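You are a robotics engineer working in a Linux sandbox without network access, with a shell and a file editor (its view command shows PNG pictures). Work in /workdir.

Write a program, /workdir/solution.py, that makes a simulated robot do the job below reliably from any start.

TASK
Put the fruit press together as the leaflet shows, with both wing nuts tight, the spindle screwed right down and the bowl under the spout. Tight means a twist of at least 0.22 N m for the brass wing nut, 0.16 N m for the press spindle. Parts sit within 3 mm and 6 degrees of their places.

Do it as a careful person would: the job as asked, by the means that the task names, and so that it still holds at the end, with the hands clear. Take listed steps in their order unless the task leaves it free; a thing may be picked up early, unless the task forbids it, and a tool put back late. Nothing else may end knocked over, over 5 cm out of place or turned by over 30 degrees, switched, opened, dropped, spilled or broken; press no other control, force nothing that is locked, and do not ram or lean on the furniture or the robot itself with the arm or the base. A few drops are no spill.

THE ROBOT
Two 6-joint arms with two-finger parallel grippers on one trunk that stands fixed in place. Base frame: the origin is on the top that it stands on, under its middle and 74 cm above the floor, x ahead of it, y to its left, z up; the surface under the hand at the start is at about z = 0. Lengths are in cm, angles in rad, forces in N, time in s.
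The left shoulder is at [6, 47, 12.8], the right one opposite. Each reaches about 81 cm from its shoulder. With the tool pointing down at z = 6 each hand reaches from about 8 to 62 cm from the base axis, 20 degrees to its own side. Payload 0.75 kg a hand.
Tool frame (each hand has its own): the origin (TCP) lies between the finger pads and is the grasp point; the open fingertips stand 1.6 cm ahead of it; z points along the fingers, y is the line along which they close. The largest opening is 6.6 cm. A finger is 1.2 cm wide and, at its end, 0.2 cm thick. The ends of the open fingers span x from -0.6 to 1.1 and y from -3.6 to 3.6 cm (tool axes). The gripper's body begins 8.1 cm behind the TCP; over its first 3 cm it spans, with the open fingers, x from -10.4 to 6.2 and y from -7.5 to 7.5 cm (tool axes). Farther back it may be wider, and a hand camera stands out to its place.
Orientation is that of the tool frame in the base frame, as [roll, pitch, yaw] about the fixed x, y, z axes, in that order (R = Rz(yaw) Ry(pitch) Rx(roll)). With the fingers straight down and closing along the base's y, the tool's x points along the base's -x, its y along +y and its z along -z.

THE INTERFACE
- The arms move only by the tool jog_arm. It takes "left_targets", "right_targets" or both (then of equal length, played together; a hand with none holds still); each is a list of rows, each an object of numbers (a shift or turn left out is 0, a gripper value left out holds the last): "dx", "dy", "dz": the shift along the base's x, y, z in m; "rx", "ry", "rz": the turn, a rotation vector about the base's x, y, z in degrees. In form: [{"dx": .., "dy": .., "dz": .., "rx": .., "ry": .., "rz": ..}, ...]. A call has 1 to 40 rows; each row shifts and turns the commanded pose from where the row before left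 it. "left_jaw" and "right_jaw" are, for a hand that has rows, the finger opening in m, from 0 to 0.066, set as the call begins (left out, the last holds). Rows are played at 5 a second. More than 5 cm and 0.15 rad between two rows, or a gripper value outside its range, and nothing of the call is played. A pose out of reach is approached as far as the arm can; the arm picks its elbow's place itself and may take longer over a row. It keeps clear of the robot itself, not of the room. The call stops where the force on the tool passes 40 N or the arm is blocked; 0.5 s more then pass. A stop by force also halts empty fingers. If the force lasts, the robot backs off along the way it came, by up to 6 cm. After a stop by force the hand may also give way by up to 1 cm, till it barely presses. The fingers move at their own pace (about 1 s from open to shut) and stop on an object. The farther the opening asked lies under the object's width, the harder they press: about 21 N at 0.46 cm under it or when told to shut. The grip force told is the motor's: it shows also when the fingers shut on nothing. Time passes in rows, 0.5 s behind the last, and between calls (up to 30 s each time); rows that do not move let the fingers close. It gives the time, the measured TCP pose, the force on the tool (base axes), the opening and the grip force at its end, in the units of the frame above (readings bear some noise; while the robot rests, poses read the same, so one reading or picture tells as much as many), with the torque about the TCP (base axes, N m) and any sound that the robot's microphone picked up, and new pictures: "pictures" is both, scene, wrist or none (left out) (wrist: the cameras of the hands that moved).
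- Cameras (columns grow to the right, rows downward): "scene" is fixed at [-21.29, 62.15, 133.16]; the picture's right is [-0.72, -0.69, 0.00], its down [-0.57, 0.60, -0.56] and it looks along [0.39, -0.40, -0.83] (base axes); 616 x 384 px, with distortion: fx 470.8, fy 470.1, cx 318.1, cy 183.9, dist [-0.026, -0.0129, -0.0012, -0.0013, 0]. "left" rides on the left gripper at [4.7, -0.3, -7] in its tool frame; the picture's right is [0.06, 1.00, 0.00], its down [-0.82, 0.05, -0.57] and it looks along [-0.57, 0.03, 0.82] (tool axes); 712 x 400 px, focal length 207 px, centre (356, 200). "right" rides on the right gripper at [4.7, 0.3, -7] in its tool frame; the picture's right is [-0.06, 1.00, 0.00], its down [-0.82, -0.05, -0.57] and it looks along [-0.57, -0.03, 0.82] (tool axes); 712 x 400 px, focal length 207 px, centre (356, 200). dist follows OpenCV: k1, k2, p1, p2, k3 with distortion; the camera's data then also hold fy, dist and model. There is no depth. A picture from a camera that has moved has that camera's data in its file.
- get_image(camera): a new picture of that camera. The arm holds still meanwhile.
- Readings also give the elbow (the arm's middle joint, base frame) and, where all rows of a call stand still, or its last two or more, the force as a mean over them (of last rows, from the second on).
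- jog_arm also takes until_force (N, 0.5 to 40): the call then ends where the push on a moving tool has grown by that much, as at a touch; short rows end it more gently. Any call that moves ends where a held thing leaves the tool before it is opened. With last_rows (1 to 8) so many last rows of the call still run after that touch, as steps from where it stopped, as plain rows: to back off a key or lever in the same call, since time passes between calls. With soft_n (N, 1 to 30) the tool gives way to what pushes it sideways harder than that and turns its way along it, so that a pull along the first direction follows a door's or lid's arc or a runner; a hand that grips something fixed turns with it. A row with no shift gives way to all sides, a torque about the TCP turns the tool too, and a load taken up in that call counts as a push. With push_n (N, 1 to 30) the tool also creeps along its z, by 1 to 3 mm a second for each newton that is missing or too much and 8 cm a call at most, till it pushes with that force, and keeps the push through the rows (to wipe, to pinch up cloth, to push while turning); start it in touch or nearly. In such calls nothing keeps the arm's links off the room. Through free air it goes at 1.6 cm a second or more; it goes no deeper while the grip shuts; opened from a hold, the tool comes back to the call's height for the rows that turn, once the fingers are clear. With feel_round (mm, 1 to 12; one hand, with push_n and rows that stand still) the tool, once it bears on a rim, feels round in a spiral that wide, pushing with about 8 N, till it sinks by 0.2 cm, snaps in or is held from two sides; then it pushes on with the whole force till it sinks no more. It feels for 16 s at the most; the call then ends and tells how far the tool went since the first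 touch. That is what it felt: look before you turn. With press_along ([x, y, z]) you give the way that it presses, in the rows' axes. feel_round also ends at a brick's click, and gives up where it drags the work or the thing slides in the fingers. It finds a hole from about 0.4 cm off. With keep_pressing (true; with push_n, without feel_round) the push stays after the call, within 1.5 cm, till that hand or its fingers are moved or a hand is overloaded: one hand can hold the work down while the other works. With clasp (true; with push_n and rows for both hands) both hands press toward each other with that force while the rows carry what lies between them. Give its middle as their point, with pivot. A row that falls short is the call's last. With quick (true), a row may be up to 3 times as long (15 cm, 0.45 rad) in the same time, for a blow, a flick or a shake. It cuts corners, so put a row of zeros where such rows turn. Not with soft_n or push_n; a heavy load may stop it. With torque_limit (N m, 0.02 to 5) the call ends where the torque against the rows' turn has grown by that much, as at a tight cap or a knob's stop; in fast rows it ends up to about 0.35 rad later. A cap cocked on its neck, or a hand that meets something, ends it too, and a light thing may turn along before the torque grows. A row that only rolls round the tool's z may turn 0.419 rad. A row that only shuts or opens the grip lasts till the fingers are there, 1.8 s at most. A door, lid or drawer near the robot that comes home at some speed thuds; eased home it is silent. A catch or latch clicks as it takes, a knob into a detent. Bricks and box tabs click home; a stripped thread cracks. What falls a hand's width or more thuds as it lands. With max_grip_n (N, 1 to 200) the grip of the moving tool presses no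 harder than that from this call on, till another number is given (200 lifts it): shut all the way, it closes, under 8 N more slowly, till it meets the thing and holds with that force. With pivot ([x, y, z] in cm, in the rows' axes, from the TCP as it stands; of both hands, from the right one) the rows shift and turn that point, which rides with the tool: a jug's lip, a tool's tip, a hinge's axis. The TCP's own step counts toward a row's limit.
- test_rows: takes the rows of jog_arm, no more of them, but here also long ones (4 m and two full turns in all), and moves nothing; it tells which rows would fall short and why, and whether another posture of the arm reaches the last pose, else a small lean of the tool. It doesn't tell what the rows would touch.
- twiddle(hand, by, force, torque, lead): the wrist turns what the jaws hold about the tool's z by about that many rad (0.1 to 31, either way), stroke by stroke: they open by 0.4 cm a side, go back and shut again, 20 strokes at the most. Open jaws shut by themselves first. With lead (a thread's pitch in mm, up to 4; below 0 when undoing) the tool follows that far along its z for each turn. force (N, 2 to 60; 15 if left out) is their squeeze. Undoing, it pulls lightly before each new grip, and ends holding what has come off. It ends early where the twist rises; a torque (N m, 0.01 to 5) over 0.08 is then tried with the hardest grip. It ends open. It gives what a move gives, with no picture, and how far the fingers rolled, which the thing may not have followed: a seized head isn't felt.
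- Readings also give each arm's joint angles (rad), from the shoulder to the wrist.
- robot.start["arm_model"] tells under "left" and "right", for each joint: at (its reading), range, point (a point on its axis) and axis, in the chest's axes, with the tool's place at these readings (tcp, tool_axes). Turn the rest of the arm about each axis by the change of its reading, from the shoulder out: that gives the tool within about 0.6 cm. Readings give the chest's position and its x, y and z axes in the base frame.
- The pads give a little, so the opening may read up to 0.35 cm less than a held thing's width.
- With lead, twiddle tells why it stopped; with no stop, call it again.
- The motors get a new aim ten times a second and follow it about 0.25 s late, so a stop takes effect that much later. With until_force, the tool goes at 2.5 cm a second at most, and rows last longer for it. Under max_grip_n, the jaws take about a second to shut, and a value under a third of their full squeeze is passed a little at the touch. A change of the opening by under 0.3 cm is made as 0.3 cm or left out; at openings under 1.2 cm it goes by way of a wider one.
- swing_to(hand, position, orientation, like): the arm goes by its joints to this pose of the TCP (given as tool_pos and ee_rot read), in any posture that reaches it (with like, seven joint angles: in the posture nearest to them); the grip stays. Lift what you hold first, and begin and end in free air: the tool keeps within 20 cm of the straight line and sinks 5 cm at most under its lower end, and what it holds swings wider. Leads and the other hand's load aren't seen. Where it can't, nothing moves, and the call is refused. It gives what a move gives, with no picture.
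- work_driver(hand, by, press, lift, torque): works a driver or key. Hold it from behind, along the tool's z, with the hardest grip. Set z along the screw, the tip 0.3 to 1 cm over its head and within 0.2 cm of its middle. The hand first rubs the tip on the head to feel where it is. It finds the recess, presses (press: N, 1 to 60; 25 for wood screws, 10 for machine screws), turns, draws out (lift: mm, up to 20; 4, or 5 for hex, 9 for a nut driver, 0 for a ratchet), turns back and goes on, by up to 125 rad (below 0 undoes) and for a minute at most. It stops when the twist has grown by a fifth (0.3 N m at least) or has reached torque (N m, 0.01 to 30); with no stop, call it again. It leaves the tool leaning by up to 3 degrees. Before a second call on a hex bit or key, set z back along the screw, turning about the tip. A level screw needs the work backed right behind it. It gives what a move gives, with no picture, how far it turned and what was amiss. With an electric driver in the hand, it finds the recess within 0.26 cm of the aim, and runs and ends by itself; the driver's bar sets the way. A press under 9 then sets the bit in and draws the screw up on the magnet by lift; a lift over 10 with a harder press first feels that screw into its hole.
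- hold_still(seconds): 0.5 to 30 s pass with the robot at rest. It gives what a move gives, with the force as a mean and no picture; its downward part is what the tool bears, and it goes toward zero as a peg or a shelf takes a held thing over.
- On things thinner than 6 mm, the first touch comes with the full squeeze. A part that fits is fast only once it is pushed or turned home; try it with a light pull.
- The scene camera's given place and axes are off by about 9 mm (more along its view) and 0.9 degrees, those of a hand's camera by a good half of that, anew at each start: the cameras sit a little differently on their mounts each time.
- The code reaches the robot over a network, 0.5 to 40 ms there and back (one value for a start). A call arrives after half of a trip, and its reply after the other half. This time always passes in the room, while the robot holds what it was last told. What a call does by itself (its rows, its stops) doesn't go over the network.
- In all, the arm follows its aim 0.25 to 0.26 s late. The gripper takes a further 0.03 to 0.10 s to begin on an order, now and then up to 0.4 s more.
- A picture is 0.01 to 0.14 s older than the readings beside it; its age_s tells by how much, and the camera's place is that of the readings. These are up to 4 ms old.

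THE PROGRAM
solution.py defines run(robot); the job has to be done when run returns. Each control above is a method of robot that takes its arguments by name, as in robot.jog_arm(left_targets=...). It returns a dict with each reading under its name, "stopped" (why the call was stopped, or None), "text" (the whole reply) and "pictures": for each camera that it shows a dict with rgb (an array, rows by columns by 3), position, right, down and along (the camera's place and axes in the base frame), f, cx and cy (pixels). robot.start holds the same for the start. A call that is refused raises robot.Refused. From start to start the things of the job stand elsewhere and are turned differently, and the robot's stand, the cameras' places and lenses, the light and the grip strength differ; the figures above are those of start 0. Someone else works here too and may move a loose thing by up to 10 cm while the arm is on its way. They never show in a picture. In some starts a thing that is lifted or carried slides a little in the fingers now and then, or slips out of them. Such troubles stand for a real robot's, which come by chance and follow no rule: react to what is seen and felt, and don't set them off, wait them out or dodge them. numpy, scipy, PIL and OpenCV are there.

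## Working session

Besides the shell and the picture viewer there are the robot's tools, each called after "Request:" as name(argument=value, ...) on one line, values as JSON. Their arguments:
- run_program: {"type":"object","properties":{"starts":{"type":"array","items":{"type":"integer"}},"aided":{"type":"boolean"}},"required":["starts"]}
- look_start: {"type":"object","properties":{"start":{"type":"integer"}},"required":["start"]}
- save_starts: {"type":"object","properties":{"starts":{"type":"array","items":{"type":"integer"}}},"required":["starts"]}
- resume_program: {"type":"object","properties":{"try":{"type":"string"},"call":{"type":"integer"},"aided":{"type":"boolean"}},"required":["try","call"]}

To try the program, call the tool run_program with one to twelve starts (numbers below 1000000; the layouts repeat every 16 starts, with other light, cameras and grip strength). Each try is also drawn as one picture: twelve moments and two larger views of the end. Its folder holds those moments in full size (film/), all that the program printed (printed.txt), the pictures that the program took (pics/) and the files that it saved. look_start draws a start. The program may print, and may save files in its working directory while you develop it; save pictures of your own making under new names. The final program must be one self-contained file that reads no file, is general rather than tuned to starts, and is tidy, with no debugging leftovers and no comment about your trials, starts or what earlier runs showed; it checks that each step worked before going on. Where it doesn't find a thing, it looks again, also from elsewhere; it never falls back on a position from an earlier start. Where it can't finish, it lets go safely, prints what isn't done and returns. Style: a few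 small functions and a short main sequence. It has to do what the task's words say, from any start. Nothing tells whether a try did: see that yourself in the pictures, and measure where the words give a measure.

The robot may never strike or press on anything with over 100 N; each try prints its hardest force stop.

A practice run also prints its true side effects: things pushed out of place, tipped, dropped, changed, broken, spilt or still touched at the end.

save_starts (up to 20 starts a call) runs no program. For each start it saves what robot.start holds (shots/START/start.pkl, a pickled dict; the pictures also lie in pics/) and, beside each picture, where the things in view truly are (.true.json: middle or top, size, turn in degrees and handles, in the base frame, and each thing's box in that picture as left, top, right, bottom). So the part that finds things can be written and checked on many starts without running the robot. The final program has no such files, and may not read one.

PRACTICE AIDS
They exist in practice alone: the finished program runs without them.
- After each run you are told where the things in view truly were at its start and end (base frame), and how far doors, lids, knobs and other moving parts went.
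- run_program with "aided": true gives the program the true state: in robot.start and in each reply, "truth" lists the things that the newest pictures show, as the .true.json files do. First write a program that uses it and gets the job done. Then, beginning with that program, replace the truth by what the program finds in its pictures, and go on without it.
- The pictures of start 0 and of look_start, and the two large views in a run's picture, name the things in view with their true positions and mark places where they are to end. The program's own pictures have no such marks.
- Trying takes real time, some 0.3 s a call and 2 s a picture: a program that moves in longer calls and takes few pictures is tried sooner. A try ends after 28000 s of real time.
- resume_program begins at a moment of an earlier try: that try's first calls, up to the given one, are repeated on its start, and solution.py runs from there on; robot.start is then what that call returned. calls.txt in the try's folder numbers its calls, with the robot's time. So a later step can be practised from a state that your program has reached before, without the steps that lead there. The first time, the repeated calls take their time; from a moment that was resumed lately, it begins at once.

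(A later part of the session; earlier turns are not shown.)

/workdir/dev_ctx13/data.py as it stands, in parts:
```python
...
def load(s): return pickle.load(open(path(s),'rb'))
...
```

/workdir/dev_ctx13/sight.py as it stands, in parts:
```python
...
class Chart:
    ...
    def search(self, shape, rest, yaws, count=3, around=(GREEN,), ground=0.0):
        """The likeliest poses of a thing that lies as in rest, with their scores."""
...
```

View /workdir/v/m.png

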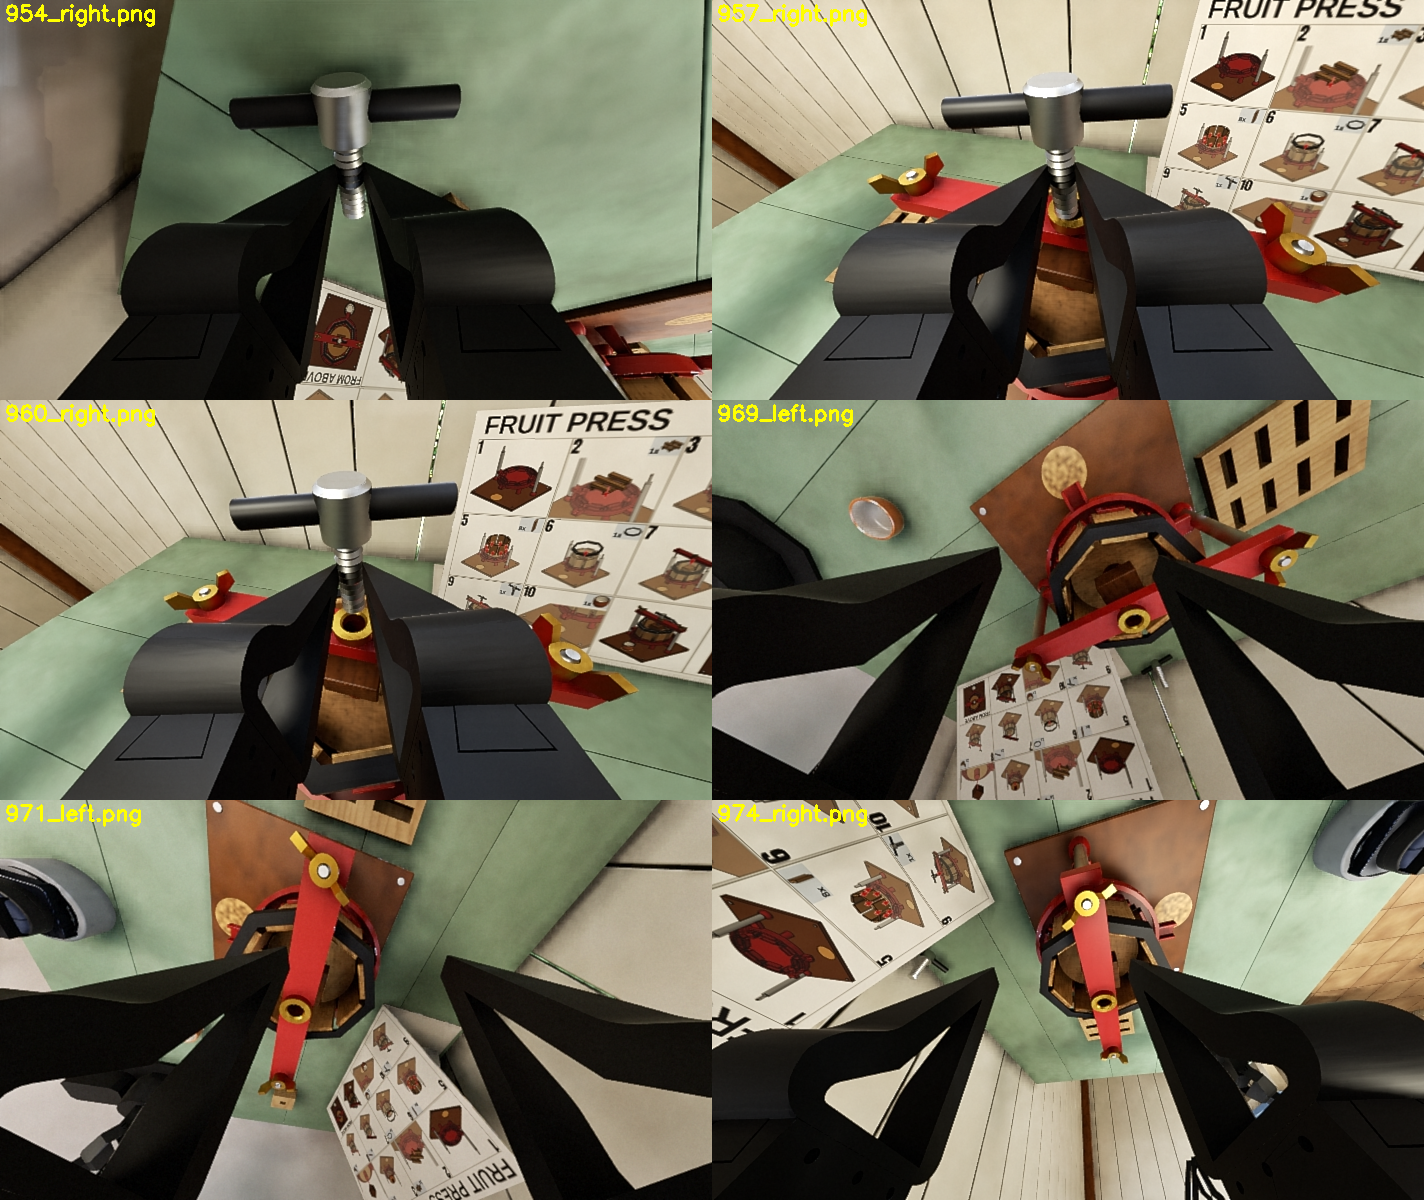

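```bash
cd /workdir; cat dev/parts.py; cat dev/w2.py; ls -d runs/*/log.pkl | awk -F/ '{print substr($2,1,3)}' | uniq -c | tr '\n' ';'
```

```text
from eye import *

# ---------------------------------------------------------------- the parts, each standing on its own origin

BOARD, FLOOR, POCKET_TOP, POCKET_RING = 1.32, 6.4, 7.76, 6.81
POST, SHOULDER, STUD_TOP, MAT = 11.81, 16.51, 19.24, -12.78
OCTAGON = 1 / np.cos(np.pi / 8)


def press_solids():
    s = box(26.33, 27.76, 0, BOARD, BROWN, at(-3.255))
    s += rod(3.03, 3.03, 1.2, BOARD + 0.02, WOOD, at(MAT), n=32, rims=(0, 1))
    s += ring(8.69, 9.22, FLOOR, 7.4, RED, n=32, rims=(0, 1)) + rod(9.19, 9.22, 5.55, FLOOR, RED, n=32, rims=(1, 0))
    s += box(2.71, 2.18, 5.65, 5.9, RED, at(-10.245))
    for side in (-1, 1):
        for k in range(8):
            pocket = at(yaw=22.5 + 45 * k) @ at(POCKET_RING)
            s += box(0.38, 3.35, FLOOR, POCKET_TOP, RED, pocket @ at(side * 0.88))
            s += box(1.28, 0.38, FLOOR, POCKET_TOP, RED, pocket @ at(0, side * 2.42))
        post = at(0, side * POST)
        s += rod(0.8, 0.8, 3, SHOULDER, STEEL, post) + rod(0.36, 0.36, SHOULDER, STUD_TOP, STEEL, post, 16, rims=(0, 1))
        s += rod(1.35, 1.47, BOARD, 2, RED, post, rims=(1, 0)) + rod(1.47, 0.95, 2, 3, RED, post, rims=(0, 0))
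        s += box(2, 2.5, 6.2, 6.44, RED, at(0, side * 10.15))
        s += box(2.71, 0.35, 5.9, 6.94, RED, at(-10.245, side * 1.01))
        for x in (-15.03, 8.52):
            s += rod(0.47, 0.47, 1.2, 1.54, STEEL, at(x, side * 12.49), 12, rims=(0, 1), seams=False)
    return s


def bore(r, z0, z1, stuff, T=None, n=12):
    return rod(r, r, z0, z1 + 0.01, stuff, T, n, hollow=True, rims=(0, 1), seams=False)


def both(make):
    return make(np.eye(4)) + make(turn('z', 180))


WING = np.array([[0.86, 0.21], [2.23, 1.09], [2.23, 2.08], [1.41, 2.08], [0.86, 1.19]])
SLOTS = [at(x, y, 0.6) for x in (-6, -2, 2, 6) for y in (-3.3, 3.3)]
SOLIDS = dict(
    press=press_solids(),
    grid=box(10.6, 1.38, 0.69, 1.56, WOOD) + both(lambda T: box(6.97, 1.38, 0.69, 1.56, WOOD, T @ at(0, 3.41))
                                                  + box(1.16, 8.8, 0, 0.69, WOOD, T @ at(2.41))),
    plate=rod(5.8, 5.8, 0, 1.17, WOOD, n=40) + rod(1.57, 1.57, 1.17, 3.8, RED),
    block=box(4.47, 4.47, 0.04, 2.38, BROWN),
    stave=box(1.2, 4.4, 0.12, 7.88, WOOD),
    hoop=ring(6.7 * OCTAGON, 7.85 * OCTAGON, 1.4, 1.7, BLACK, 8, 22.5, smooth=False)
    + ring(7.5 * OCTAGON, 7.85 * OCTAGON, 0, 1.4, BLACK, 8, 22.5, smooth=False, rims=(1, 0)),
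    beam=box(27, 3, 0, 1.35, RED) + rod(1.45, 1.45, 1.35, 2.2, BRASS) + bore(0.89, 1.35, 2.2, BRASS, n=24)
    + both(lambda T: bore(0.46, 0, 1.35, RED, T @ at(POST))),
    nut=rod(0.92, 0.92, 0, 1.17, BRASS, n=20) + bore(0.43, 0, 1.17, BRASS)
    + both(lambda T: solid(np.c_[WING, [-0.25] * 5], np.c_[WING, [0.25] * 5], BRASS, T @ turn('x', 90))),
    spindle=rod(0.7, 0.7, 0, 4.95, STEEL, n=16, rims=(1, 0)) + rod(1.1, 1.1, 4.95, 7, STEEL)
    + rod(1.1, 0.9, 7, 7.2, STEEL, rims=(0, 1)) + rod(0.6, 0.6, -4.2, 4.2, BLACK, at(z=6.2) @ turn('y', 90), 16),
    bowl=rod(2.03, 2.63, 0, 0.87, CLAY, rims=(1, 0)) + rod(2.63, 2.77, 0.87, 1.98, CLAY, rims=(0, 0))
    + rod(2.77, 2.8, 1.98, 3.3, CLAY, rims=(0, 1)) + rod(2.51, 2.51, 3, 3.31, STEEL, rims=(0, 1), seams=False),
    rack=box(17, 13.25, 0, 2.2, WOOD),
    stand=box(6, 6, 0, 3, WOOD) + box(1.6, 1.6, 0, 3.01, WOOD, hollow=True, rims=(0, 1), seams=False))
SOLIDS['leaflet'] = sum((box(18 - k / 2, 43, 0, k + 1, STEEL, at(9 + k / 4)) for k in range(27)), [])
SOLIDS['page'] = box(0.05, 42, 0, 29.7, STEEL, turn('y', 27))
SOLIDS['mast'] = rod(5, 5, 0, 150, BLACK, n=12) + both(lambda T: rod(9, 9, 0, 16, BLACK, at(4) @ T @ at(0, 47), 12))
SOLIDS['sheet'] = box(18, 42, 0, 0.3, STEEL, at(9))
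SOLIDS['staves'] = SOLIDS['rack'] + sum((box(1.2, 4.4, 1.6, 8, WOOD, T) for T in SLOTS), [])
SHAPES = {name: Shape(solids) for name, solids in SOLIDS.items()}
METAL, REVERSIBLE = ('hoop', 'nut', 'spindle'), ('block', 'stave')
TABLE = (Shape(box(400, 400, -1, 0, GREEN)), np.eye(4))


def seats(period, x=0.0, y=0.0, z=0.0, yaw=0.0):
    return [at(x, y, z, yaw + turned) for turned in range(0, 360, period)]


PLACES = dict(  # in the order of the leaflet: for each part its like poses in the press's frame
    grid=[seats(180, z=FLOOR, yaw=90)], plate=[seats(15, z=8)], block=[seats(90, z=11.8)],
    stave=[[at(yaw=22.5 + 45 * k) @ T for T in seats(180, POCKET_RING, z=FLOOR)] for k in range(8)],
    hoop=[seats(45, z=13, yaw=22.5)], beam=[seats(180, z=SHOULDER, yaw=90)],
    nut=[seats(15, y=side * POST, z=18.65) for side in (-1, 1)], spindle=[seats(15, z=18.3)],
    bowl=[seats(15, MAT, z=BOARD)])

FINGER_TIP = np.array([[0.85, 0.02, 1.54], [0.85, 0.06, 1.54], [-0.29, 0.06, 1.54], [-0.29, 0.02, 1.54]])
FINGER_ROOT = np.array([[1.84, 0.42, -3], [1.84, 1.83, -3], [-1.77, 1.88, -3], [-1.77, 0.42, -3]])


def fingers(width):
    solids = []
    for side in (1, -1):
        root, tip = (((section + [0, width / 2, 0]) * [1, side, 1])[::side] for section in (FINGER_ROOT, FINGER_TIP))
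        solids += solid(root, tip, BLACK, rims=(0, 1))
    return Shape(solids)


def part_points(shape):
    """Points all over the edges of a shape."""
    ends = shape.edges[shape.edges[:, 12] > 0, :6].reshape(-1, 2, 3)
    pts = np.vstack([shape.corners] + [np.linspace(a, b, int(np.linalg.norm(b - a) / 0.8) + 2) for a, b in ends])
    return pts[np.unique(np.rint(pts / 0.9), axis=0, return_index=True)[1]]


class Thing:
    def __init__(self, kind, T):
        self.kind, self.shape, self.T = kind, SHAPES[kind], T
        self.origin, self.placed = T, False

    @property
    def body(self):
        return self.shape, self.T

    @property
    def middle(self):
        return put(self.T, (self.shape.corners.min(0) + self.shape.corners.max(0)) / 2)

    def covers(self, p):
        """Whether a point lies over or under this thing's bulk."""
        hull = cv2.convexHull(put(self.T, self.shape.corners)[:, :2].astype(np.float32))
        return cv2.pointPolygonTest(hull, (float(p[0]), float(p[1])), True) > -0.4
import pickle,sys,numpy as np
base,log=pickle.load(open(f'/workdir/runs/{sys.argv[1]}/log.pkl','rb'))
last=None
for i,(c,kw,r) in enumerate(log):
    for t in r.get('truth') or []:
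        if sys.argv[2] in t['name']:
            s=(tuple(np.round(t['centre'],1)),round(t['yaw']),round(t['tilt']))
            if s!=last: print(i+1+base,*s[0],s[1:],r['stopped'] or '')
            last=s
    if r['stopped'] and 'force' in r['stopped']: print(i+1+base,r['stopped'])
      1 003;      1 004;      1 005;      1 006;      1 007;      8 008;      8 009;      1 016;      1 017;      3 018;      1 019;      1 020;      1 021;      1 022;      1 023;      6 024;      6 025;      1 027;      1 028;      1 029;      1 030;      5 031;      1 032;      1 033;      3 034;      1 035;      1 036;      5 037;      1 038;     12 039;     12 041;     12 042;     12 044;     12 045;      1 046;     12 047;      3 049;      1 050;      1 051;
```

```bash
cd /workdir; cat dev/arm.py
```

```text
from parts import *

# ---------------------------------------------------------------- the arms

DOWN = pose(R=np.diag([-1.0, 1, -1]))
UPPER, CRANK = np.hypot(5.955, 30), np.arctan2(5.955, 30)
FORE, HAND, REACH = 30.0, 19.97, 59.7
LOW, HIGH = np.array([-2.9, -1.3, 0.3, -2.4, 0.2, -2.95]), np.array([2.9, 1.17, 2.75, 2.4, 2.14, 2.95])
BAND = np.radians([0.28, 0.5, 0.45, 0.1, 0.06, 0.3])
DROOP = np.radians([0, -0.45, 0, 0, -1, 0])
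FELL_SHORT = 'the arm fell short'
CAL_SIGMA = np.r_[np.radians([0.7, 0.8, 0.8, 3.5, 3.5, 3.5]), 0.35, 0.35, 0.7, [0.006] * 3, 1, 1, 1, 0.01, 0.01]


def spin(axis, a):
    """Turns about y (1) or z (2) by an array of angles."""
    T = np.tile(np.eye(4), np.shape(a) + (1, 1))
    i, j = (axis + 1) % 3, (axis + 2) % 3
    T[..., i, i] = T[..., j, j] = np.cos(a)
    T[..., j, i], T[..., i, j] = np.sin(a), -np.sin(a)
    return T


def aimed(p, yaw, tilt=0.0):
    """The tool at p with its camera facing yaw, the fingers leaning that way by tilt."""
    return at(*p, yaw) @ turn('y', -tilt) @ DOWN


def links(shoulder, q):
    """The frames of the upper arm, the forearm and the tool."""
    q = np.moveaxis(q, -1, 0)
    upper = pose(shoulder) @ spin(2, q[0]) @ spin(1, q[1])
    fore = upper @ at(5.955, 0, 30) @ spin(1, q[2])
    return upper, fore, fore @ at(z=FORE) @ spin(2, q[3]) @ spin(1, q[4]) @ spin(2, q[5]) @ at(z=HAND)


def joints(shoulder, T):
    """The joint angles for tool poses; the arm is straight where they lie too far."""
    w = np.moveaxis(T[..., :3, 3] - HAND * T[..., :3, 2] - shoulder, -1, 0)
    out = np.hypot(w[0], w[1])
    bend = np.arccos(np.clip((out ** 2 + w[2] ** 2 - UPPER ** 2 - FORE ** 2) / (2 * UPPER * FORE), -1, 1))
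    waist = np.arctan2(w[1], w[0])
    lift = np.arctan2(out, w[2]) - np.arctan2(FORE * np.sin(bend), UPPER + FORE * np.cos(bend))
    M = spin(1, -lift - bend) @ spin(2, -waist) @ T
    return np.stack([waist, lift - CRANK, bend + CRANK, np.arctan2(M[..., 1, 2], M[..., 0, 2]),
                     np.arccos(np.clip(M[..., 2, 2], -1, 1)), np.arctan2(M[..., 2, 1], -M[..., 2, 0])], -1)


def span(q):
    return np.sqrt(UPPER ** 2 + FORE ** 2 + 2 * UPPER * FORE * np.cos(q[..., 2] - CRANK))


def reachable(q, spare=0.0):
    return ((q > LOW + 0.08 * spare) & (q < HIGH - 0.08 * spare)).all(-1) & (span(q) < REACH - spare)


class Mishap(Exception):
    """Something went otherwise than planned."""


class Gone(Mishap):
    """A thing isn't where it was expected."""


class Link:
    """The robot with its newest reply."""

    def __init__(self, robot):
        self.robot, self.reply = robot, robot.start

    def jog(self, **arguments):
        try:
            self.reply = self.robot.jog_arm(**arguments)
        except self.robot.Refused as refusal:
            raise Mishap(f'a move was refused: {refusal}') from refusal
        return self.reply


class Arm:
    """One arm. Its readings are corrected by cal: joint offsets, camera mount, base shift and sag."""

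    def __init__(self, link, name):
        start = link.reply
        self.link, self.name, self.side = link, name, 1 if name == 'left' else -1
        self.shoulder = np.add(start['chest position'], start['arm_model'][name]['point'][1])
        self.mount = inv(self.reading()) @ View(start['pictures'][name]).T
        self.cal, self.slack = np.zeros(len(CAL_SIGMA)), np.zeros(6)
        self.aim = pose(self.reading()[:3, 3]) @ DOWN
        self.held = self.grip = self.grasp = None
        self.greens, self.sightings = [], []

    def reading(self):
        turned = Rotation.from_euler('xyz', self.link.reply[self.name + '_ee_rot'])
        return pose(self.link.reply[self.name + '_tool_pos'], turned.as_matrix())

    @property
    def q(self):
        return joints(self.shoulder, self.reading())

    @property
    def width(self):
        return self.link.reply[self.name + '_gripper_width']

    @property
    def holds(self):
        return self.width > 0.5

    @property
    def force(self):
        return np.array(self.link.reply[self.name + '_force'])

    @property
    def tool(self):
        return self.place(self.q)

    def error(self, q, cal):
        fore = np.sin(q[..., 1] + q[..., 2])
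        sag = np.zeros(q.shape)
        sag[..., 1], sag[..., 2] = cal[15] * (np.sin(q[..., 1] + CRANK) + 0.7 * fore - 1), cal[16] * (fore - 1)
        return cal[:6] + sag

    def place(self, q, cal=None):
        """Where the tool truly is at these joint readings."""
        cal = self.cal if cal is None else cal
        return links(self.shoulder + cal[12:15], q + self.error(q, cal))[2]

    def camera(self, q, cal=None):
        cal = self.cal if cal is None else cal
        return self.place(q, cal) @ self.mount @ nudge(cal[6:12])

    def solve(self, T):
        """The joint readings at which the tool is truly at T."""
        q = joints(self.shoulder + self.cal[12:15], T)
        return q - self.error(q, self.cal)

    def look(self):
        self.play([], pictures='wrist')
        return self.view()

    def view(self):
        """The picture of the newest reply."""
        view = View(self.link.reply['pictures'][self.name])
        view.arm, view.q, view.width = self, self.q, self.width
        tint = view.tints()[::4, ::4]
        table = (abs(tint[..., 0] + tint[..., 1] + 0.35) < 0.1) & (abs(tint[..., 0] + 0.11) < 0.17) & (tint[..., 2] > 4)
        if table.sum() > 500:
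            self.greens.append(np.median(tint[table], 0))
        view.paint(np.median(self.greens or [(-0.11, -0.25, 4.9)], 0))
        self.mask(view)
        return view

    def mask(self, view):
        """Blind a view where the fingers show."""
        view.T, blind = self.mount @ nudge(self.cal[6:12]), np.zeros_like(view.blind)
        bulge = np.array([[x, y, z] for x, z in ((1.9, -3), (-2.4, -5.3), (-2.6, -6.8)) for y in (0.5, 14)])
        for side in (-1, 1):
            for section in (FINGER_TIP, bulge):
                uv = view.pixels((np.r_[FINGER_ROOT, section] + [0, view.width / 2, 0]) * [1, side, 1])
                cv2.fillConvexPoly(blind, cv2.convexHull(np.rint(uv).astype(np.int32)), 1)
        view.T, view.blind = self.camera(view.q), cv2.dilate(blind, np.ones((7, 7), np.uint8))

    def send(self, rows, **options):
        """Play rows; returns why they were cut short, or None."""
        for k in range(0, len(rows), 40):
            reply = self.link.jog(**{self.name + '_targets': rows[k:k + 40]}, **options)
            if reply['stopped'] or 'out of reach' in reply['text']:
                return reply['stopped'] or FELL_SHORT
        return None

    def tug(self, up):
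        """Shift the commanded pose straight up, whether or not the tool can follow."""
        self.aim = at(z=up) @ self.aim
        return self.send([{'dz': up / 300}] * 3 + [{}])

    def play(self, path, hold=1, jaw=None, **options):
        """Run through joint readings, one a row, leading each joint by its friction's dead band."""
        start, slack, run, aims = self.q, self.slack, np.zeros(6), [self.q + self.slack]
        droop = DROOP + 0.85 * np.clip(joints(self.shoulder, self.aim) - aims[0] - DROOP, -0.06, 0.06)
        for q, last in zip(path, [start, *path]):
            slack = np.clip(slack + 25 * (q - last), -BAND, BAND)
            run = np.where(run * (q - last) < 0, 0, run) + q - last
            aims.append(q + slack)
        poses = links(self.shoulder, np.array(aims) + droop)[2]
        rows = []
        for a, b in zip(poses, poses[1:]):
            shift, turned = b[:3, 3] - a[:3, 3], step_of(b @ inv(a))[3:]
            n = int(max(np.linalg.norm(shift) / 4.9, np.linalg.norm(turned) / 0.148)) + 1
            rows += [dict(zip(('dx', 'dy', 'dz', 'rx', 'ry', 'rz'),
                              np.r_[shift / 100 / n, np.degrees(turned) / n].tolist()))] * n
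        if jaw is not None:
            options[self.name + '_jaw'] = float(np.clip(jaw, 0, 6.6)) / 100
        stopped = self.send(rows + [{}] * hold, **options)
        if stopped:
            self.slack, self.aim = slack, links(self.shoulder, self.q + slack + DROOP)[2]
        else:
            taken_up = np.maximum(abs(run), (self.q - start) * np.sign(run)) > 1.5 * BAND
            self.slack, self.aim = np.where(taken_up, slack, np.clip(aims[-1] - self.q, -BAND, BAND)), poses[-1]
        return stopped

    def spaced(self, way, pace):
        """Points along a way in joint space, one a row, with a gentle start and end."""
        way = np.array(way)
        fine = np.vstack([np.linspace(a, b, 12, endpoint=False) for a, b in zip(way, way[1:])] + [way[-1:]])
        T = links(self.shoulder, fine)[2]
        turned = Rotation.from_matrix(T[1:, :3, :3] @ T[:-1, :3, :3].transpose(0, 2, 1)).magnitude()
        length = np.r_[0, np.maximum(np.linalg.norm(np.diff(T[:, :3, 3], axis=0), axis=1) / pace,
                                     turned / min(0.13, 0.05 * pace)).cumsum()]
        n = int(length[-1]) + 1
        steps = np.minimum(1, 0.4 * np.minimum(np.arange(n + 2) + 1, n + 2 - np.arange(n + 2))) if n > 2 else np.ones(n)
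        marks = steps.cumsum() / steps.sum() * length[-1]
        return np.array([np.interp(marks, length, column) for column in fine.T]).T

    def sweep(self, way, pace=4.0, **options):
        return self.play(self.spaced([self.q, *way], pace), **options)

    def line(self, T, start=None):
        """The joint readings along a straight line to T."""
        start = self.tool if start is None else start
        shift, turned = T[:3, 3] - start[:3, 3], step_of(T @ inv(start))[3:]
        n = int(max(np.linalg.norm(shift) / 0.7, np.linalg.norm(turned) / 0.08)) + 1
        return self.solve(np.array([pose(start[:3, 3] + s * shift, nudge(np.r_[0, 0, 0, s * turned])[:3, :3]
                                         @ start[:3, :3]) for s in np.linspace(0, 1, n + 1)[1:]]))

    def slide(self, T, pace=1.0, **options):
        return self.sweep(self.line(T), pace, **options)

    def reach(self, T, pace):
        """Slide to T, making up for what friction holds back; False if something is in the way."""
        way = unit((T - self.tool)[:3, 3])
        for _ in range(3):
            stopped = self.slide(T, pace)
            if (T - self.tool)[:3, 3] @ way < 0.45:
                return True
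            if stopped or self.force @ way < -7:
                break
        return False

    def settle(self, T, point=(0, 0, 1.2), within=0.05, tries=4, lever=3):
        """Creep till a point of the tool is where T has it, sparing joints that would have to turn round.

        Returns how far it stays off. Where something is in the way, the arm isn't pushed on."""
        def miss(q):
            now = self.place(q)
            return np.r_[(put(T, point) - put(now, point)) * [1, 1, 0.3], step_of(T @ inv(now))[3:] * [3, 3, lever]]

        for _ in range(tries):
            q, wish = self.q, self.solve(T) - self.q
            if np.linalg.norm(miss(q)[:3]) < within and abs(wish).max() < 0.012 or np.linalg.norm(self.force) > 17:
                break
            free = (wish * self.slack > 0) | (abs(wish) > BAND)
            free[3:5] = True
            slopes = np.array([miss(q) - miss(q + 1e-4 * e) for e in np.eye(6)[free]]).T / 1e-4
            step = np.zeros(6)
            step[free] = np.linalg.solve(slopes.T @ slopes + np.eye(free.sum()), slopes.T @ miss(q))
            if self.play([q + step * ((step * self.slack > 0) | (abs(wish) > BAND) | (BAND < 0.002))], hold=2):
                break
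        return np.linalg.norm(put(T, point) - put(self.tool, point))
```

```bash
cd /workdir; cat > dev/w8.py <<'E'
"""offset of the loose parts: just after placing, and at the end"""
import pickle,sys,glob,numpy as np,re
for name,key in (('grid','grid0'),('plate','plate0'),('block','block0'),('bowl','bowl0')):
    A=[]
    for d in sorted(glob.glob('/workdir/runs/04[4579]_*')):
        base,log=pickle.load(open(d+'/log.pkl','rb')); txt=open(d+'/notes.txt').read()
        m=re.search(r'\[(\d+)\] KEPT '+key,txt)
        if not m or base: continue
        n=int(m[1]); tr=[(i+1,np.array(t['centre'])) for i,(c,kw,r) in enumerate(log) for t in r.get('truth') or [] if name in t['name'] and i+1>=n]
        if not tr: continue
        def off(c):
            x=c[0]+(12.78 if name=='bowl' else 0); return np.array([x-31-5*round((x-31)/5),c[1]-5*round(c[1]/5)])
        mm=re.findall(r'measure '+name+r' \S+ \[([^\]]*)\]',txt)[-1]
        e=np.array(mm.split(),float)[:2]+([12.78,0] if name=='bowl' else 0)
        A.append(np.r_[off(tr[0][1]),off(tr[-1][1]),e])
        if np.hypot(*A[-1][2:4])>0.19: print('  ',d[-12:],name,A[-1].round(2))
    A=np.array(A); print(name,len(A),'mean',A.mean(0).round(2),'sd',A.std(0).round(2),'est-true sd',(A[:,4:]-A[:,:2]).std(0).round(2),(A[:,4:]-A[:,:2]).mean(0).round(2))
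E
python dev/w8.py
```

```text
   /045_start89 grid [ 0.1  -0.1   0.2  -0.1   0.15 -0.06]
   049_start113 grid [0.   0.   0.1  0.2  0.04 0.03]
grid 39 mean [0.01 0.   0.03 0.03 0.01 0.  ] sd [0.06 0.07 0.07 0.07 0.06 0.06] est-true sd [0.03 0.03] [-0. -0.]
   /044_start69 plate [-0.1   0.2  -0.1   0.2  -0.06  0.14]
plate 39 mean [0.01 0.04 0.01 0.04 0.01 0.05] sd [0.06 0.07 0.06 0.07 0.05 0.06] est-true sd [0.03 0.03] [0.01 0.01]
   /047_start95 block [-0.1   0.2  -0.1   0.2  -0.04  0.18]
block 39 mean [0.01 0.02 0.02 0.02 0.   0.01] sd [0.05 0.07 0.05 0.07 0.06 0.05] est-true sd [0.05 0.04] [-0.01 -0.01]
   /044_start64 bowl [0.18 0.1  0.18 0.1  0.11 0.01]
   /044_start65 bowl [ 0.18 -0.1   0.18 -0.1   0.11 -0.1 ]
   /045_start82 bowl [0.18 0.1  0.18 0.1  0.13 0.03]
   /045_start89 bowl [0.18 0.1  0.18 0.1  0.05 0.12]
   /047_start99 bowl [0.18 0.1  0.18 0.1  0.04 0.06]
bowl 38 mean [0.09 0.01 0.09 0.01 0.01 0.02] sd [0.06 0.06 0.06 0.06 0.06 0.05] est-true sd [0.03 0.04] [-0.08  0.01]
```

```bash
cd /workdir; for r in 049_start113 045_start89; do python dev/w2.py $r grid | tail -8; grep KEPT runs/$r/notes.txt | tr '\n' ' '; echo; done; python - <<'E'
import pickle,glob,re,numpy as np
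# when does the grid move after it was placed?
for d in sorted(glob.glob('/workdir/runs/04[1-9]_*')):
    try: base,log=pickle.load(open(d+'/log.pkl','rb'))
    except: continue
    txt=open(d+'/notes.txt').read(); K=[(int(a),b) for a,b in re.findall(r'\[(\d+)\] KEPT (\S+)',txt)]
    if base or len(K)<2: continue
    n=K[1][0]; last=None; out=[]
    for i,(c,kw,r) in enumerate(log):
        for t in r.get('truth') or []:
            if 'grid' in t['name'] and i+1>=n:
                p=np.array(t['centre'][:2])
                if last is not None and abs(p-last).max()>0.05: out.append((i+1,next((b for a,b in K if a>=i+1),'-'),tuple((p-last).round(1))))
                last=p
    if out: print(d[-12:],[(a,b,tuple(map(float,c))) for a,b,c in out])
E
```

```text
47 36.0 -0.1 7.5 (-90, 1) 
48 36.1 -0.1 7.2 (-90, 0) 
49 36.1 0.0 7.2 (-90, 0) 
50 36.0 0.0 7.2 (-90, 0) 
73 36.1 0.1 7.2 (-90, 0) 
86 36.1 0.2 7.2 (-90, 0) 
88 36.1 0.3 7.2 (-90, 0) 
330 36.1 0.2 7.2 (-90, 0) 
[18] KEPT surveyed [52] KEPT grid0 [90] KEPT plate0 [117] KEPT block0 [145] KEPT stave0 [169] KEPT stave1 [219] KEPT stave2 [247] KEPT stave3 [279] KEPT stave4 [309] KEPT stave5 [336] KEPT stave6 [366] KEPT stave7 [401] KEPT hoop0 [435] KEPT beam0 [485] KEPT nut_in0 [646] KEPT nut0t [692] KEPT nut_in1 [855] KEPT nut1t [892] KEPT spindle_in0 [1046] KEPT spindle0t [1084] KEPT bowl0 
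62 40.9 0.0 7.2 (90, 0) 
63 41.0 -0.1 7.7 (90, 0) 
65 41.1 -0.1 7.8 (90, 0) 
67 40.9 0.2 7.3 (90, 1) 
68 41.1 0.0 7.4 (90, 0) 
69 41.1 -0.1 7.2 (90, 0) 
104 41.2 0.0 7.2 (90, 0) 
424 41.2 -0.1 7.2 (90, 0) 
[18] KEPT surveyed [71] KEPT grid0 [107] KEPT plate0 [145] KEPT block0 [183] KEPT stave0 [210] KEPT stave1 [237] KEPT stave2 [287] KEPT stave3 [402] KEPT stave4 [429] KEPT stave5 [456] KEPT stave6 [491] KEPT stave7 [528] KEPT hoop0 [574] KEPT beam0 [606] KEPT nut_in0 [781] KEPT nut0t [849] KEPT nut_in1 [1007] KEPT nut1t [1044] KEPT spindle_in0 [1236] KEPT spindle0t [1266] KEPT bowl0 
/041_start16 [(87, 'plate0', (0.1, 0.0))]
/041_start17 [(88, 'plate0', (0.1, 0.0))]
/041_start23 [(78, 'plate0', (-0.1, 0.0)), (80, 'plate0', (0.1, 0.1)), (81, 'plate0', (0.1, -0.1)), (90, 'plate0', (0.0, 0.1))]
/041_start41 [(85, 'plate0', (0.0, 0.1))]
/041_start43 [(90, 'plate0', (0.0, 0.1)), (91, 'plate0', (0.1, 0.1))]
/041_start47 [(74, 'plate0', (-0.1, 0.0)), (75, 'plate0', (0.1, 0.1)), (76, 'plate0', (0.0, -0.1))]
/042_start49 [(68, 'plate0', (0.0, 0.1))]
/042_start51 [(136, 'plate0', (0.1, 0.1)), (150, 'plate0', (-0.1, -0.1)), (152, 'plate0', (0.1, 0.0))]
/042_start53 [(93, 'plate0', (0.1, 0.1)), (94, 'plate0', (0.0, 0.1)), (98, 'plate0', (0.0, -0.1)), (99, 'plate0', (-0.1, 0.0)), (105, 'plate0', (0.0, -0.1)), (106, 'plate0', (-0.1, 0.0)), (113, 'plate0', (0.1, 0.1)), (114, 'plate0', (-0.1, -0.1))]
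/042_start55 [(63, 'plate0', (0.0, 0.1))]
/042_start56 [(556, 'stave7', (0.1, 0.0)), (560, 'stave7', (0.0, 0.1))]
/042_start60 [(83, 'plate0', (0.1, 0.0)), (95, 'plate0', (-0.1, 0.0)), (99, 'plate0', (0.1, 0.0))]
/042_start61 [(82, 'plate0', (0.0, 0.2)), (121, 'plate0', (0.0, -0.1))]
/042_start62 [(68, 'plate0', (0.0, -0.1))]
/042_start63 [(72, 'plate0', (0.0, 0.1))]
/044_start65 [(93, 'plate0', (0.0, 0.1))]
/044_start66 [(76, 'plate0', (0.0, 0.1))]
/044_start67 [(78, 'plate0', (-0.1, -0.2)), (82, 'plate0', (0.1, 0.1))]
/044_start69 [(69, 'plate0', (-0.1, 0.0)), (77, 'plate0', (0.1, 0.1)), (79, 'plate0', (0.0, -0.1)), (82, 'plate0', (0.0, 0.1)), (385, 'stave6', (0.0, -0.1))]
/044_start70 [(80, 'plate0', (0.0, 0.1))]
/044_start72 [(158, 'plate0', (0.0, 0.1))]
/044_start73 [(70, 'plate0', (0.0, 0.1))]
/044_start75 [(76, 'plate0', (0.0, 0.1))]
/044_start76 [(85, 'plate0', (0.0, 0.1))]
/045_start80 [(106, 'plate0', (0.1, 0.0))]
/045_start81 [(88, 'plate0', (0.1, 0.0))]
/045_start82 [(79, 'plate0', (0.0, -0.1))]
/045_start84 [(82, 'plate0', (0.0, 0.1))]
/045_start86 [(84, 'plate0', (0.1, 0.0)), (87, 'plate0', (0.0, 0.1)), (88, 'plate0', (0.0, -0.1)), (96, 'plate0', (0.0, 0.1))]
/045_start88 [(108, 'plate0', (0.1, 0.0))]
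/045_start89 [(104, 'plate0', (0.1, 0.1)), (424, 'stave5', (0.0, -0.1))]
/045_start90 [(102, 'plate0', (-0.1, -0.2)), (135, 'plate0', (0.0, 0.1)), (136, 'plate0', (0.1, -0.1))]
/045_start91 [(64, 'plate0', (0.0, 0.1)), (65, 'plate0', (0.0, -0.1))]
047_start102 [(126, 'stave0', (0.0, 0.1))]
047_start103 [(73, 'plate0', (0.1, 0.0))]
/047_start93 [(80, 'plate0', (0.0, 0.1))]
/047_start96 [(105, 'plate0', (-0.1, 0.0))]
/047_start97 [(92, 'plate0', (0.0, 0.1))]
049_start113 [(73, 'plate0', (0.1, 0.1)), (86, 'plate0', (0.0, 0.1)), (88, 'plate0', (0.0, 0.1)), (330, 'stave6', (0.0, -0.1))]
049_start114 [(77, 'plate0', (0.0, 0.1))]
```

```bash
cd /workdir; cat > dev/w9.py <<'E'
import pickle,sys,numpy as np
np.set_printoptions(precision=2,suppress=True,linewidth=200)
run,a,z,side=sys.argv[1],int(sys.argv[2]),int(sys.argv[3]),sys.argv[4]; names=sys.argv[5:]
base,log=pickle.load(open(f'/workdir/runs/{run}/log.pkl','rb'))
for i in range(a,z+1):
    c,kw,r=log[i-1-base]; rows=kw.get(side+'_targets') or []
    d=np.array([[x.get(k,0) for k in('dx','dy','dz')] for x in rows]).sum(0)*100 if rows else ''
    T={n:[(t['centre'],t['tilt']) for t in r.get('truth') or [] if n in t['name']] for n in names}
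    print(i,len(rows),d,'jaw' if side+'_jaw' in kw else '','pic' if 'pictures' in kw else '',np.array(r[side+'_tool_pos']),np.array(r[side+'_force']),r[side+'_gripper_width'],*[T[n][0] if T[n] else '' for n in names])
E
python dev/w9.py 049_start113 66 90 right grid plate; awk -F'[][]' '$2>=66 && $2<=90' runs/049_start113/notes.txt | cut -c1-170
```

```text
66 7 [0.19 0.57 2.86]   [ 32.08 -23.17   5.2 ] [ 0.4  0.4 -4.3] 3.09 ([36.0, 0.0, 7.2], 0) ([31.8, -23.3, 3.6], 1)
67 1 [0 0 0]  pic [ 32.09 -23.16   5.21] [ 1.1  0.2 -3.2] 3.09 ([36.0, 0.0, 7.2], 0) ([31.8, -23.3, 3.6], 1)
68 30 [ 4.32 23.02  7.55]   [36.75  0.34 13.09] [-1.3 -1.3 -1.4] 3.08 ([36.0, 0.0, 7.2], 0) ([36.5, 0.0, 11.3], 4)
69 1 [0 0 0]  pic [36.73  0.35 12.98] [-2.9 -3.4 -2.7] 3.08 ([36.0, 0.0, 7.2], 0) ([36.5, 0.0, 11.1], 4)
70 3 [-0.73 -0.27  1.12]   [36.23  0.07 12.82] [ 3.7  6.5 -1. ] 3.08 ([36.0, 0.0, 7.2], 0) ([36.0, -0.2, 11.0], 2)
71 3 [0.06 0.44 1.47]   [36.35  0.26 13.98] [ 0.8  1.5 -2.9] 3.08 ([36.0, 0.0, 7.2], 0) ([36.2, 0.0, 12.1], 1)
72 1 [0 0 0]  pic [36.35  0.27 14.01] [ 0.3  0.5 -2.8] 3.08 ([36.0, 0.0, 7.2], 0) ([36.2, 0.0, 12.2], 1)
73 7 [-0.32 -0.1  -3.38]   [36.1   0.18 11.76] [3.3 4.  2.5] 3.09 ([36.1, 0.1, 7.2], 0) ([35.9, -0.1, 9.9], 0)
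74 3 [0.29 0.32 0.86]   [36.15  0.2  12.01] [-0.6 -1.3 -2.5] 3.08 ([36.1, 0.1, 7.2], 0) ([36.0, 0.0, 10.2], 0)
75 3 [-0.    0.13  0.08]   [36.16  0.36 12.17] [-1.4 -2.3 -2.4] 3.08 ([36.1, 0.1, 7.2], 0) ([36.0, 0.1, 10.3], 0)
76 3 [ 0.07 -0.08 -0.08]   [36.19  0.42 12.42] [-0.4 -0.8 -0.7] 3.08 ([36.1, 0.1, 7.2], 0) ([36.0, 0.2, 10.6], 0)
77 3 [ 0.01 -0.1  -0.32]   [36.14  0.38 12.56] [-3.5 -4.7 -2.1] 3.08 ([36.1, 0.1, 7.2], 0) ([36.0, 0.1, 10.7], 0)
78 6 [ 0.27 -0.2  -0.73]   [36.21  0.46 12.38] [-0.6  0.3 -0.8] 3.08 ([36.1, 0.1, 7.2], 0) ([36.1, 0.3, 10.5], 0)
79 3 [0.15 0.23 2.12]   [36.27  0.48 12.71] [-0.7 -1.  -3.6] 3.08 ([36.1, 0.1, 7.2], 0) ([36.1, 0.3, 10.9], 0)
80 1 [0 0 0]  pic [36.27  0.49 12.74] [-1.1 -0.2 -3.4] 3.08 ([36.1, 0.1, 7.2], 0) ([36.1, 0.3, 10.9], 1)
81 3 [ 0.14 -0.24 -1.62]   [36.36  0.41 12.39] [-3.5 -5.3 -3.5] 3.08 ([36.1, 0.1, 7.2], 0) ([36.2, 0.2, 10.5], 1)
82 3 [-0.32 -0.28 -0.83]   [36.28  0.28 12.01] [-0.2  0.1  0. ] 3.08 ([36.1, 0.1, 7.2], 0) ([36.1, 0.0, 10.2], 2)
83 3 [-0.02  0.02  0.  ]   [36.28  0.27 11.98] [-0.3 -0.4 -0.2] 3.08 ([36.1, 0.1, 7.2], 0) ([36.1, 0.0, 10.2], 2)
84 3 [-0.05 -0.   -0.01]   [36.27  0.23 11.96] [-0.4 -0.4 -1.6] 3.08 ([36.1, 0.1, 7.2], 0) ([36.1, 0.0, 10.1], 2)
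85 3 [-0.01  0.08  0.01]   [36.27  0.22 11.93] [ 0.  -0.9 -1.4] 3.08 ([36.1, 0.1, 7.2], 0) ([36.1, -0.1, 10.1], 2)
86 2 [-0.33  0.19  0.63]   [36.25  0.28 11.73] [4.  4.7 2.5] 3.09 ([36.1, 0.2, 7.2], 0) ([36.1, 0.0, 9.9], 0)
87 2 [ 0.12  0.3  -0.26]   [36.26  0.44 11.88] [-3.2 -6.4 -2.4] 3.08 ([36.1, 0.2, 7.2], 0) ([36.1, 0.2, 10.0], 0)
88 5 [0 0 0] jaw  [36.27  0.52 11.89] [-0.6 -1.7  0. ] 5.38 ([36.1, 0.3, 7.2], 0) ([36.0, 0.2, 9.9], 0)
89 8 [ 0.23 -0.72  3.47]   [36.17  0.09 14.04] [ 1.3  1.5 -1.4] 5.38 ([36.1, 0.3, 7.2], 0) ([36.0, 0.2, 9.9], 0)
90 1 [0 0 0]  pic [36.17  0.09 14.07] [ 0.1  1.4 -1.8] 5.38 ([36.1, 0.3, 7.2], 0) ([36.0, 0.2, 9.9], 0)
[67] held [0.7  0.67 0.67 0.6 ] [ 0.1  0.  -0.2  0.1 -0.2 -0.1] hang -1.8 t1
[67] travel right [1.8, 2.7, 1.9, 2.0] 29
[69] SLID [0.32 0.62 0.62 0.54] [ 0.9 -0.   3.7 -0.1  2.8 -0.3] hang -2.3 t4
[69] press 0.58 [-0.1  0.1  1.2 -0.4 -0.  -0.1]
[71] hover [ 1.6 -0.6  2.4  0.1 -0.1 -0.4] T [ 0.2  0.  12.1] y-66 t1 f10.1
[72] held [0.65 0.62 0.62 0.55] [ 0.   0.1 -0.  -0.  -0.1 -0. ] hang -2.2 t1
[72] press 0.58 [ 0.1  0.1  1.2 -0.4  0.1 -0.2]
[77] hover [-0.4  0.7  4.6  0.  -0.5 -0. ] T [ 0.   0.1 10.7] y-66 t0 f8.7
[78] lower 0.15 [ 0.3  1.7  6.3  0.4 -0.4 -0.1] [-0.6  0.3 -0.8] T [ 0.1  0.3 10.5] y-66 t0 f8.6
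[80] SLID [0.63 0.65 0.64 0.58] [ 0.2  0.1 -0.2  0.2 -1.3  0.2] hang -2.2 t1
[85] hover [-0.  -1.3 -1.4 -0.2  0.5 -0.1] T [ 0.1 -0.1 10.1] y-66 t2 f7.9
[86] lower 0.15 [ 0.1 -0.5  0.1  0.1 -0.  -0.2] [4.  4.7 2.5] T [0.1 0.  9.9] y-66 t0 f8.0
[87] lower 0.06 [ 0.1  1.   1.6 -0.   0.2  0.4] [-3.2 -6.4 -2.4] T [ 0.1  0.2 10. ] y-65 t0 f8.1
[90] press 0.6 [-0.2 -0.1  1.  -0.2 -0.1 -0.1]
[90] measure plate 0.68 [0.05 0.22 8.02] 30.48 1.09 T [0.  0.2 9.9] y-65 t0 f8.0
[90] KEPT plate0
[90] PLAN block 6.68 right 4.6 tilt 32 [ 0.   0.  11.8] up1.0 True
[90] travel right [1.2, 2.4, 3.1] 32
```

```bash
cd /workdir; cat > dev/w10.py <<'E'
"""releases of loose parts: drop height, tilt and shift"""
import pickle,glob,re,numpy as np
np.set_printoptions(precision=2,suppress=True,linewidth=200)
Z=dict(grid=7.2,plate=9.9,block=13.0,bowl=3.1); R={k:[] for k in Z}
for d in sorted(glob.glob('/workdir/runs/0[2-4]*/log.pkl')):
    base,log=pickle.load(open(d,'rb'))
    for i,(c,kw,r) in enumerate(log[:-2]):
        for s in ('left','right'):
            if i and kw.get(s+'_jaw',0)>0.01 and len(kw[s+'_targets'])==5 and not any(kw[s+'_targets']) and log[i-1][2][s+'_finger_force']>5:
                for k,z in Z.items():
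                    a,b=([t for t in log[j][2].get('truth') or [] if k in t['name']] for j in (i-1,i+1))
                    if a and b and abs(b[0]['centre'][2]-z)<0.15 and np.linalg.norm(np.subtract(a[0]['centre'],r[s+'_tool_pos']))<5.5 and (k!='grid' or i<90) and abs(a[0]['centre'][2]-r[s+'_tool_pos'][2])<2.7:
                        R[k].append((a[0]['centre'][2]-z,a[0]['tilt'],*np.subtract(b[0]['centre'],a[0]['centre'])[:2],*np.subtract(r[s+'_tool_pos'],log[i-1][2][s+'_tool_pos'])))
for k,A in R.items():
    A=np.array(A)
    for h in np.unique(A[:,0].round(1)):
        m=abs(A[:,0]-h)<0.04; print(k,h,m.sum(),'tilt',A[m,1].mean().round(1),'shift rms',np.sqrt((A[m,2:4]**2).mean(0)),'mean',A[m,2:4].mean(0),'tool rms',np.sqrt((A[m,4:]**2).mean(0)))
E
python dev/w10.py
```

```text
grid 0.0 63 tilt 0.1 shift rms [0.03 0.02] mean [-0.  0.] tool rms [0.08 0.08 0.16]
grid 0.1 16 tilt 0.2 shift rms [0.04 0.02] mean [0.01 0.01] tool rms [0.09 0.06 0.15]
grid 0.2 7 tilt 0.0 shift rms [0.04 0.05] mean [-0.01 -0.03] tool rms [0.03 0.06 0.07]
grid 0.3 3 tilt 0.3 shift rms [0. 0.] mean [0. 0.] tool rms [0.07 0.06 0.13]
grid 0.4 2 tilt 0.0 shift rms [0.07 0.  ] mean [-0.05  0.  ] tool rms [0.12 0.04 0.04]
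grid 0.5 1 tilt 0.0 shift rms [0.1 0. ] mean [0.1 0. ] tool rms [0.09 0.02 0.13]
plate 0.0 61 tilt 0.0 shift rms [0.03 0.04] mean [ 0. -0.] tool rms [0.08 0.09 0.12]
plate 0.1 25 tilt 0.6 shift rms [0.04 0.05] mean [-0.02 -0.  ] tool rms [0.07 0.06 0.1 ]
plate 0.2 7 tilt 0.4 shift rms [0.04 0.15] mean [-0.01  0.01] tool rms [0.09 0.03 0.15]
plate 0.3 4 tilt 0.5 shift rms [0.05 0.05] mean [0.03 0.02] tool rms [0.07 0.04 0.07]
block 0.0 58 tilt 0.6 shift rms [0.01 0.03] mean [0.   0.01] tool rms [0.07 0.06 0.13]
block 0.1 24 tilt 1.1 shift rms [0.04 0.04] mean [0.01 0.01] tool rms [0.06 0.05 0.17]
block 0.2 9 tilt 0.8 shift rms [0.06 0.06] mean [-0.01 -0.01] tool rms [0.05 0.05 0.11]
block 0.3 6 tilt 0.8 shift rms [0.09 0.08] mean [0.05 0.07] tool rms [0.11 0.06 0.19]
block 0.4 4 tilt 0.8 shift rms [0.12 0.15] mean [0.   0.08] tool rms [0.05 0.06 0.12]
bowl 0.0 64 tilt 0.1 shift rms [0.02 0.04] mean [0.   0.01] tool rms [0.07 0.09 0.13]
bowl 0.1 7 tilt 0.1 shift rms [0.   0.05] mean [ 0.   -0.03] tool rms [0.06 0.05 0.06]
bowl 0.2 1 tilt 0.0 shift rms [0.1 0. ] mean [0.1 0. ] tool rms [0.07 0.07 0.02]
```

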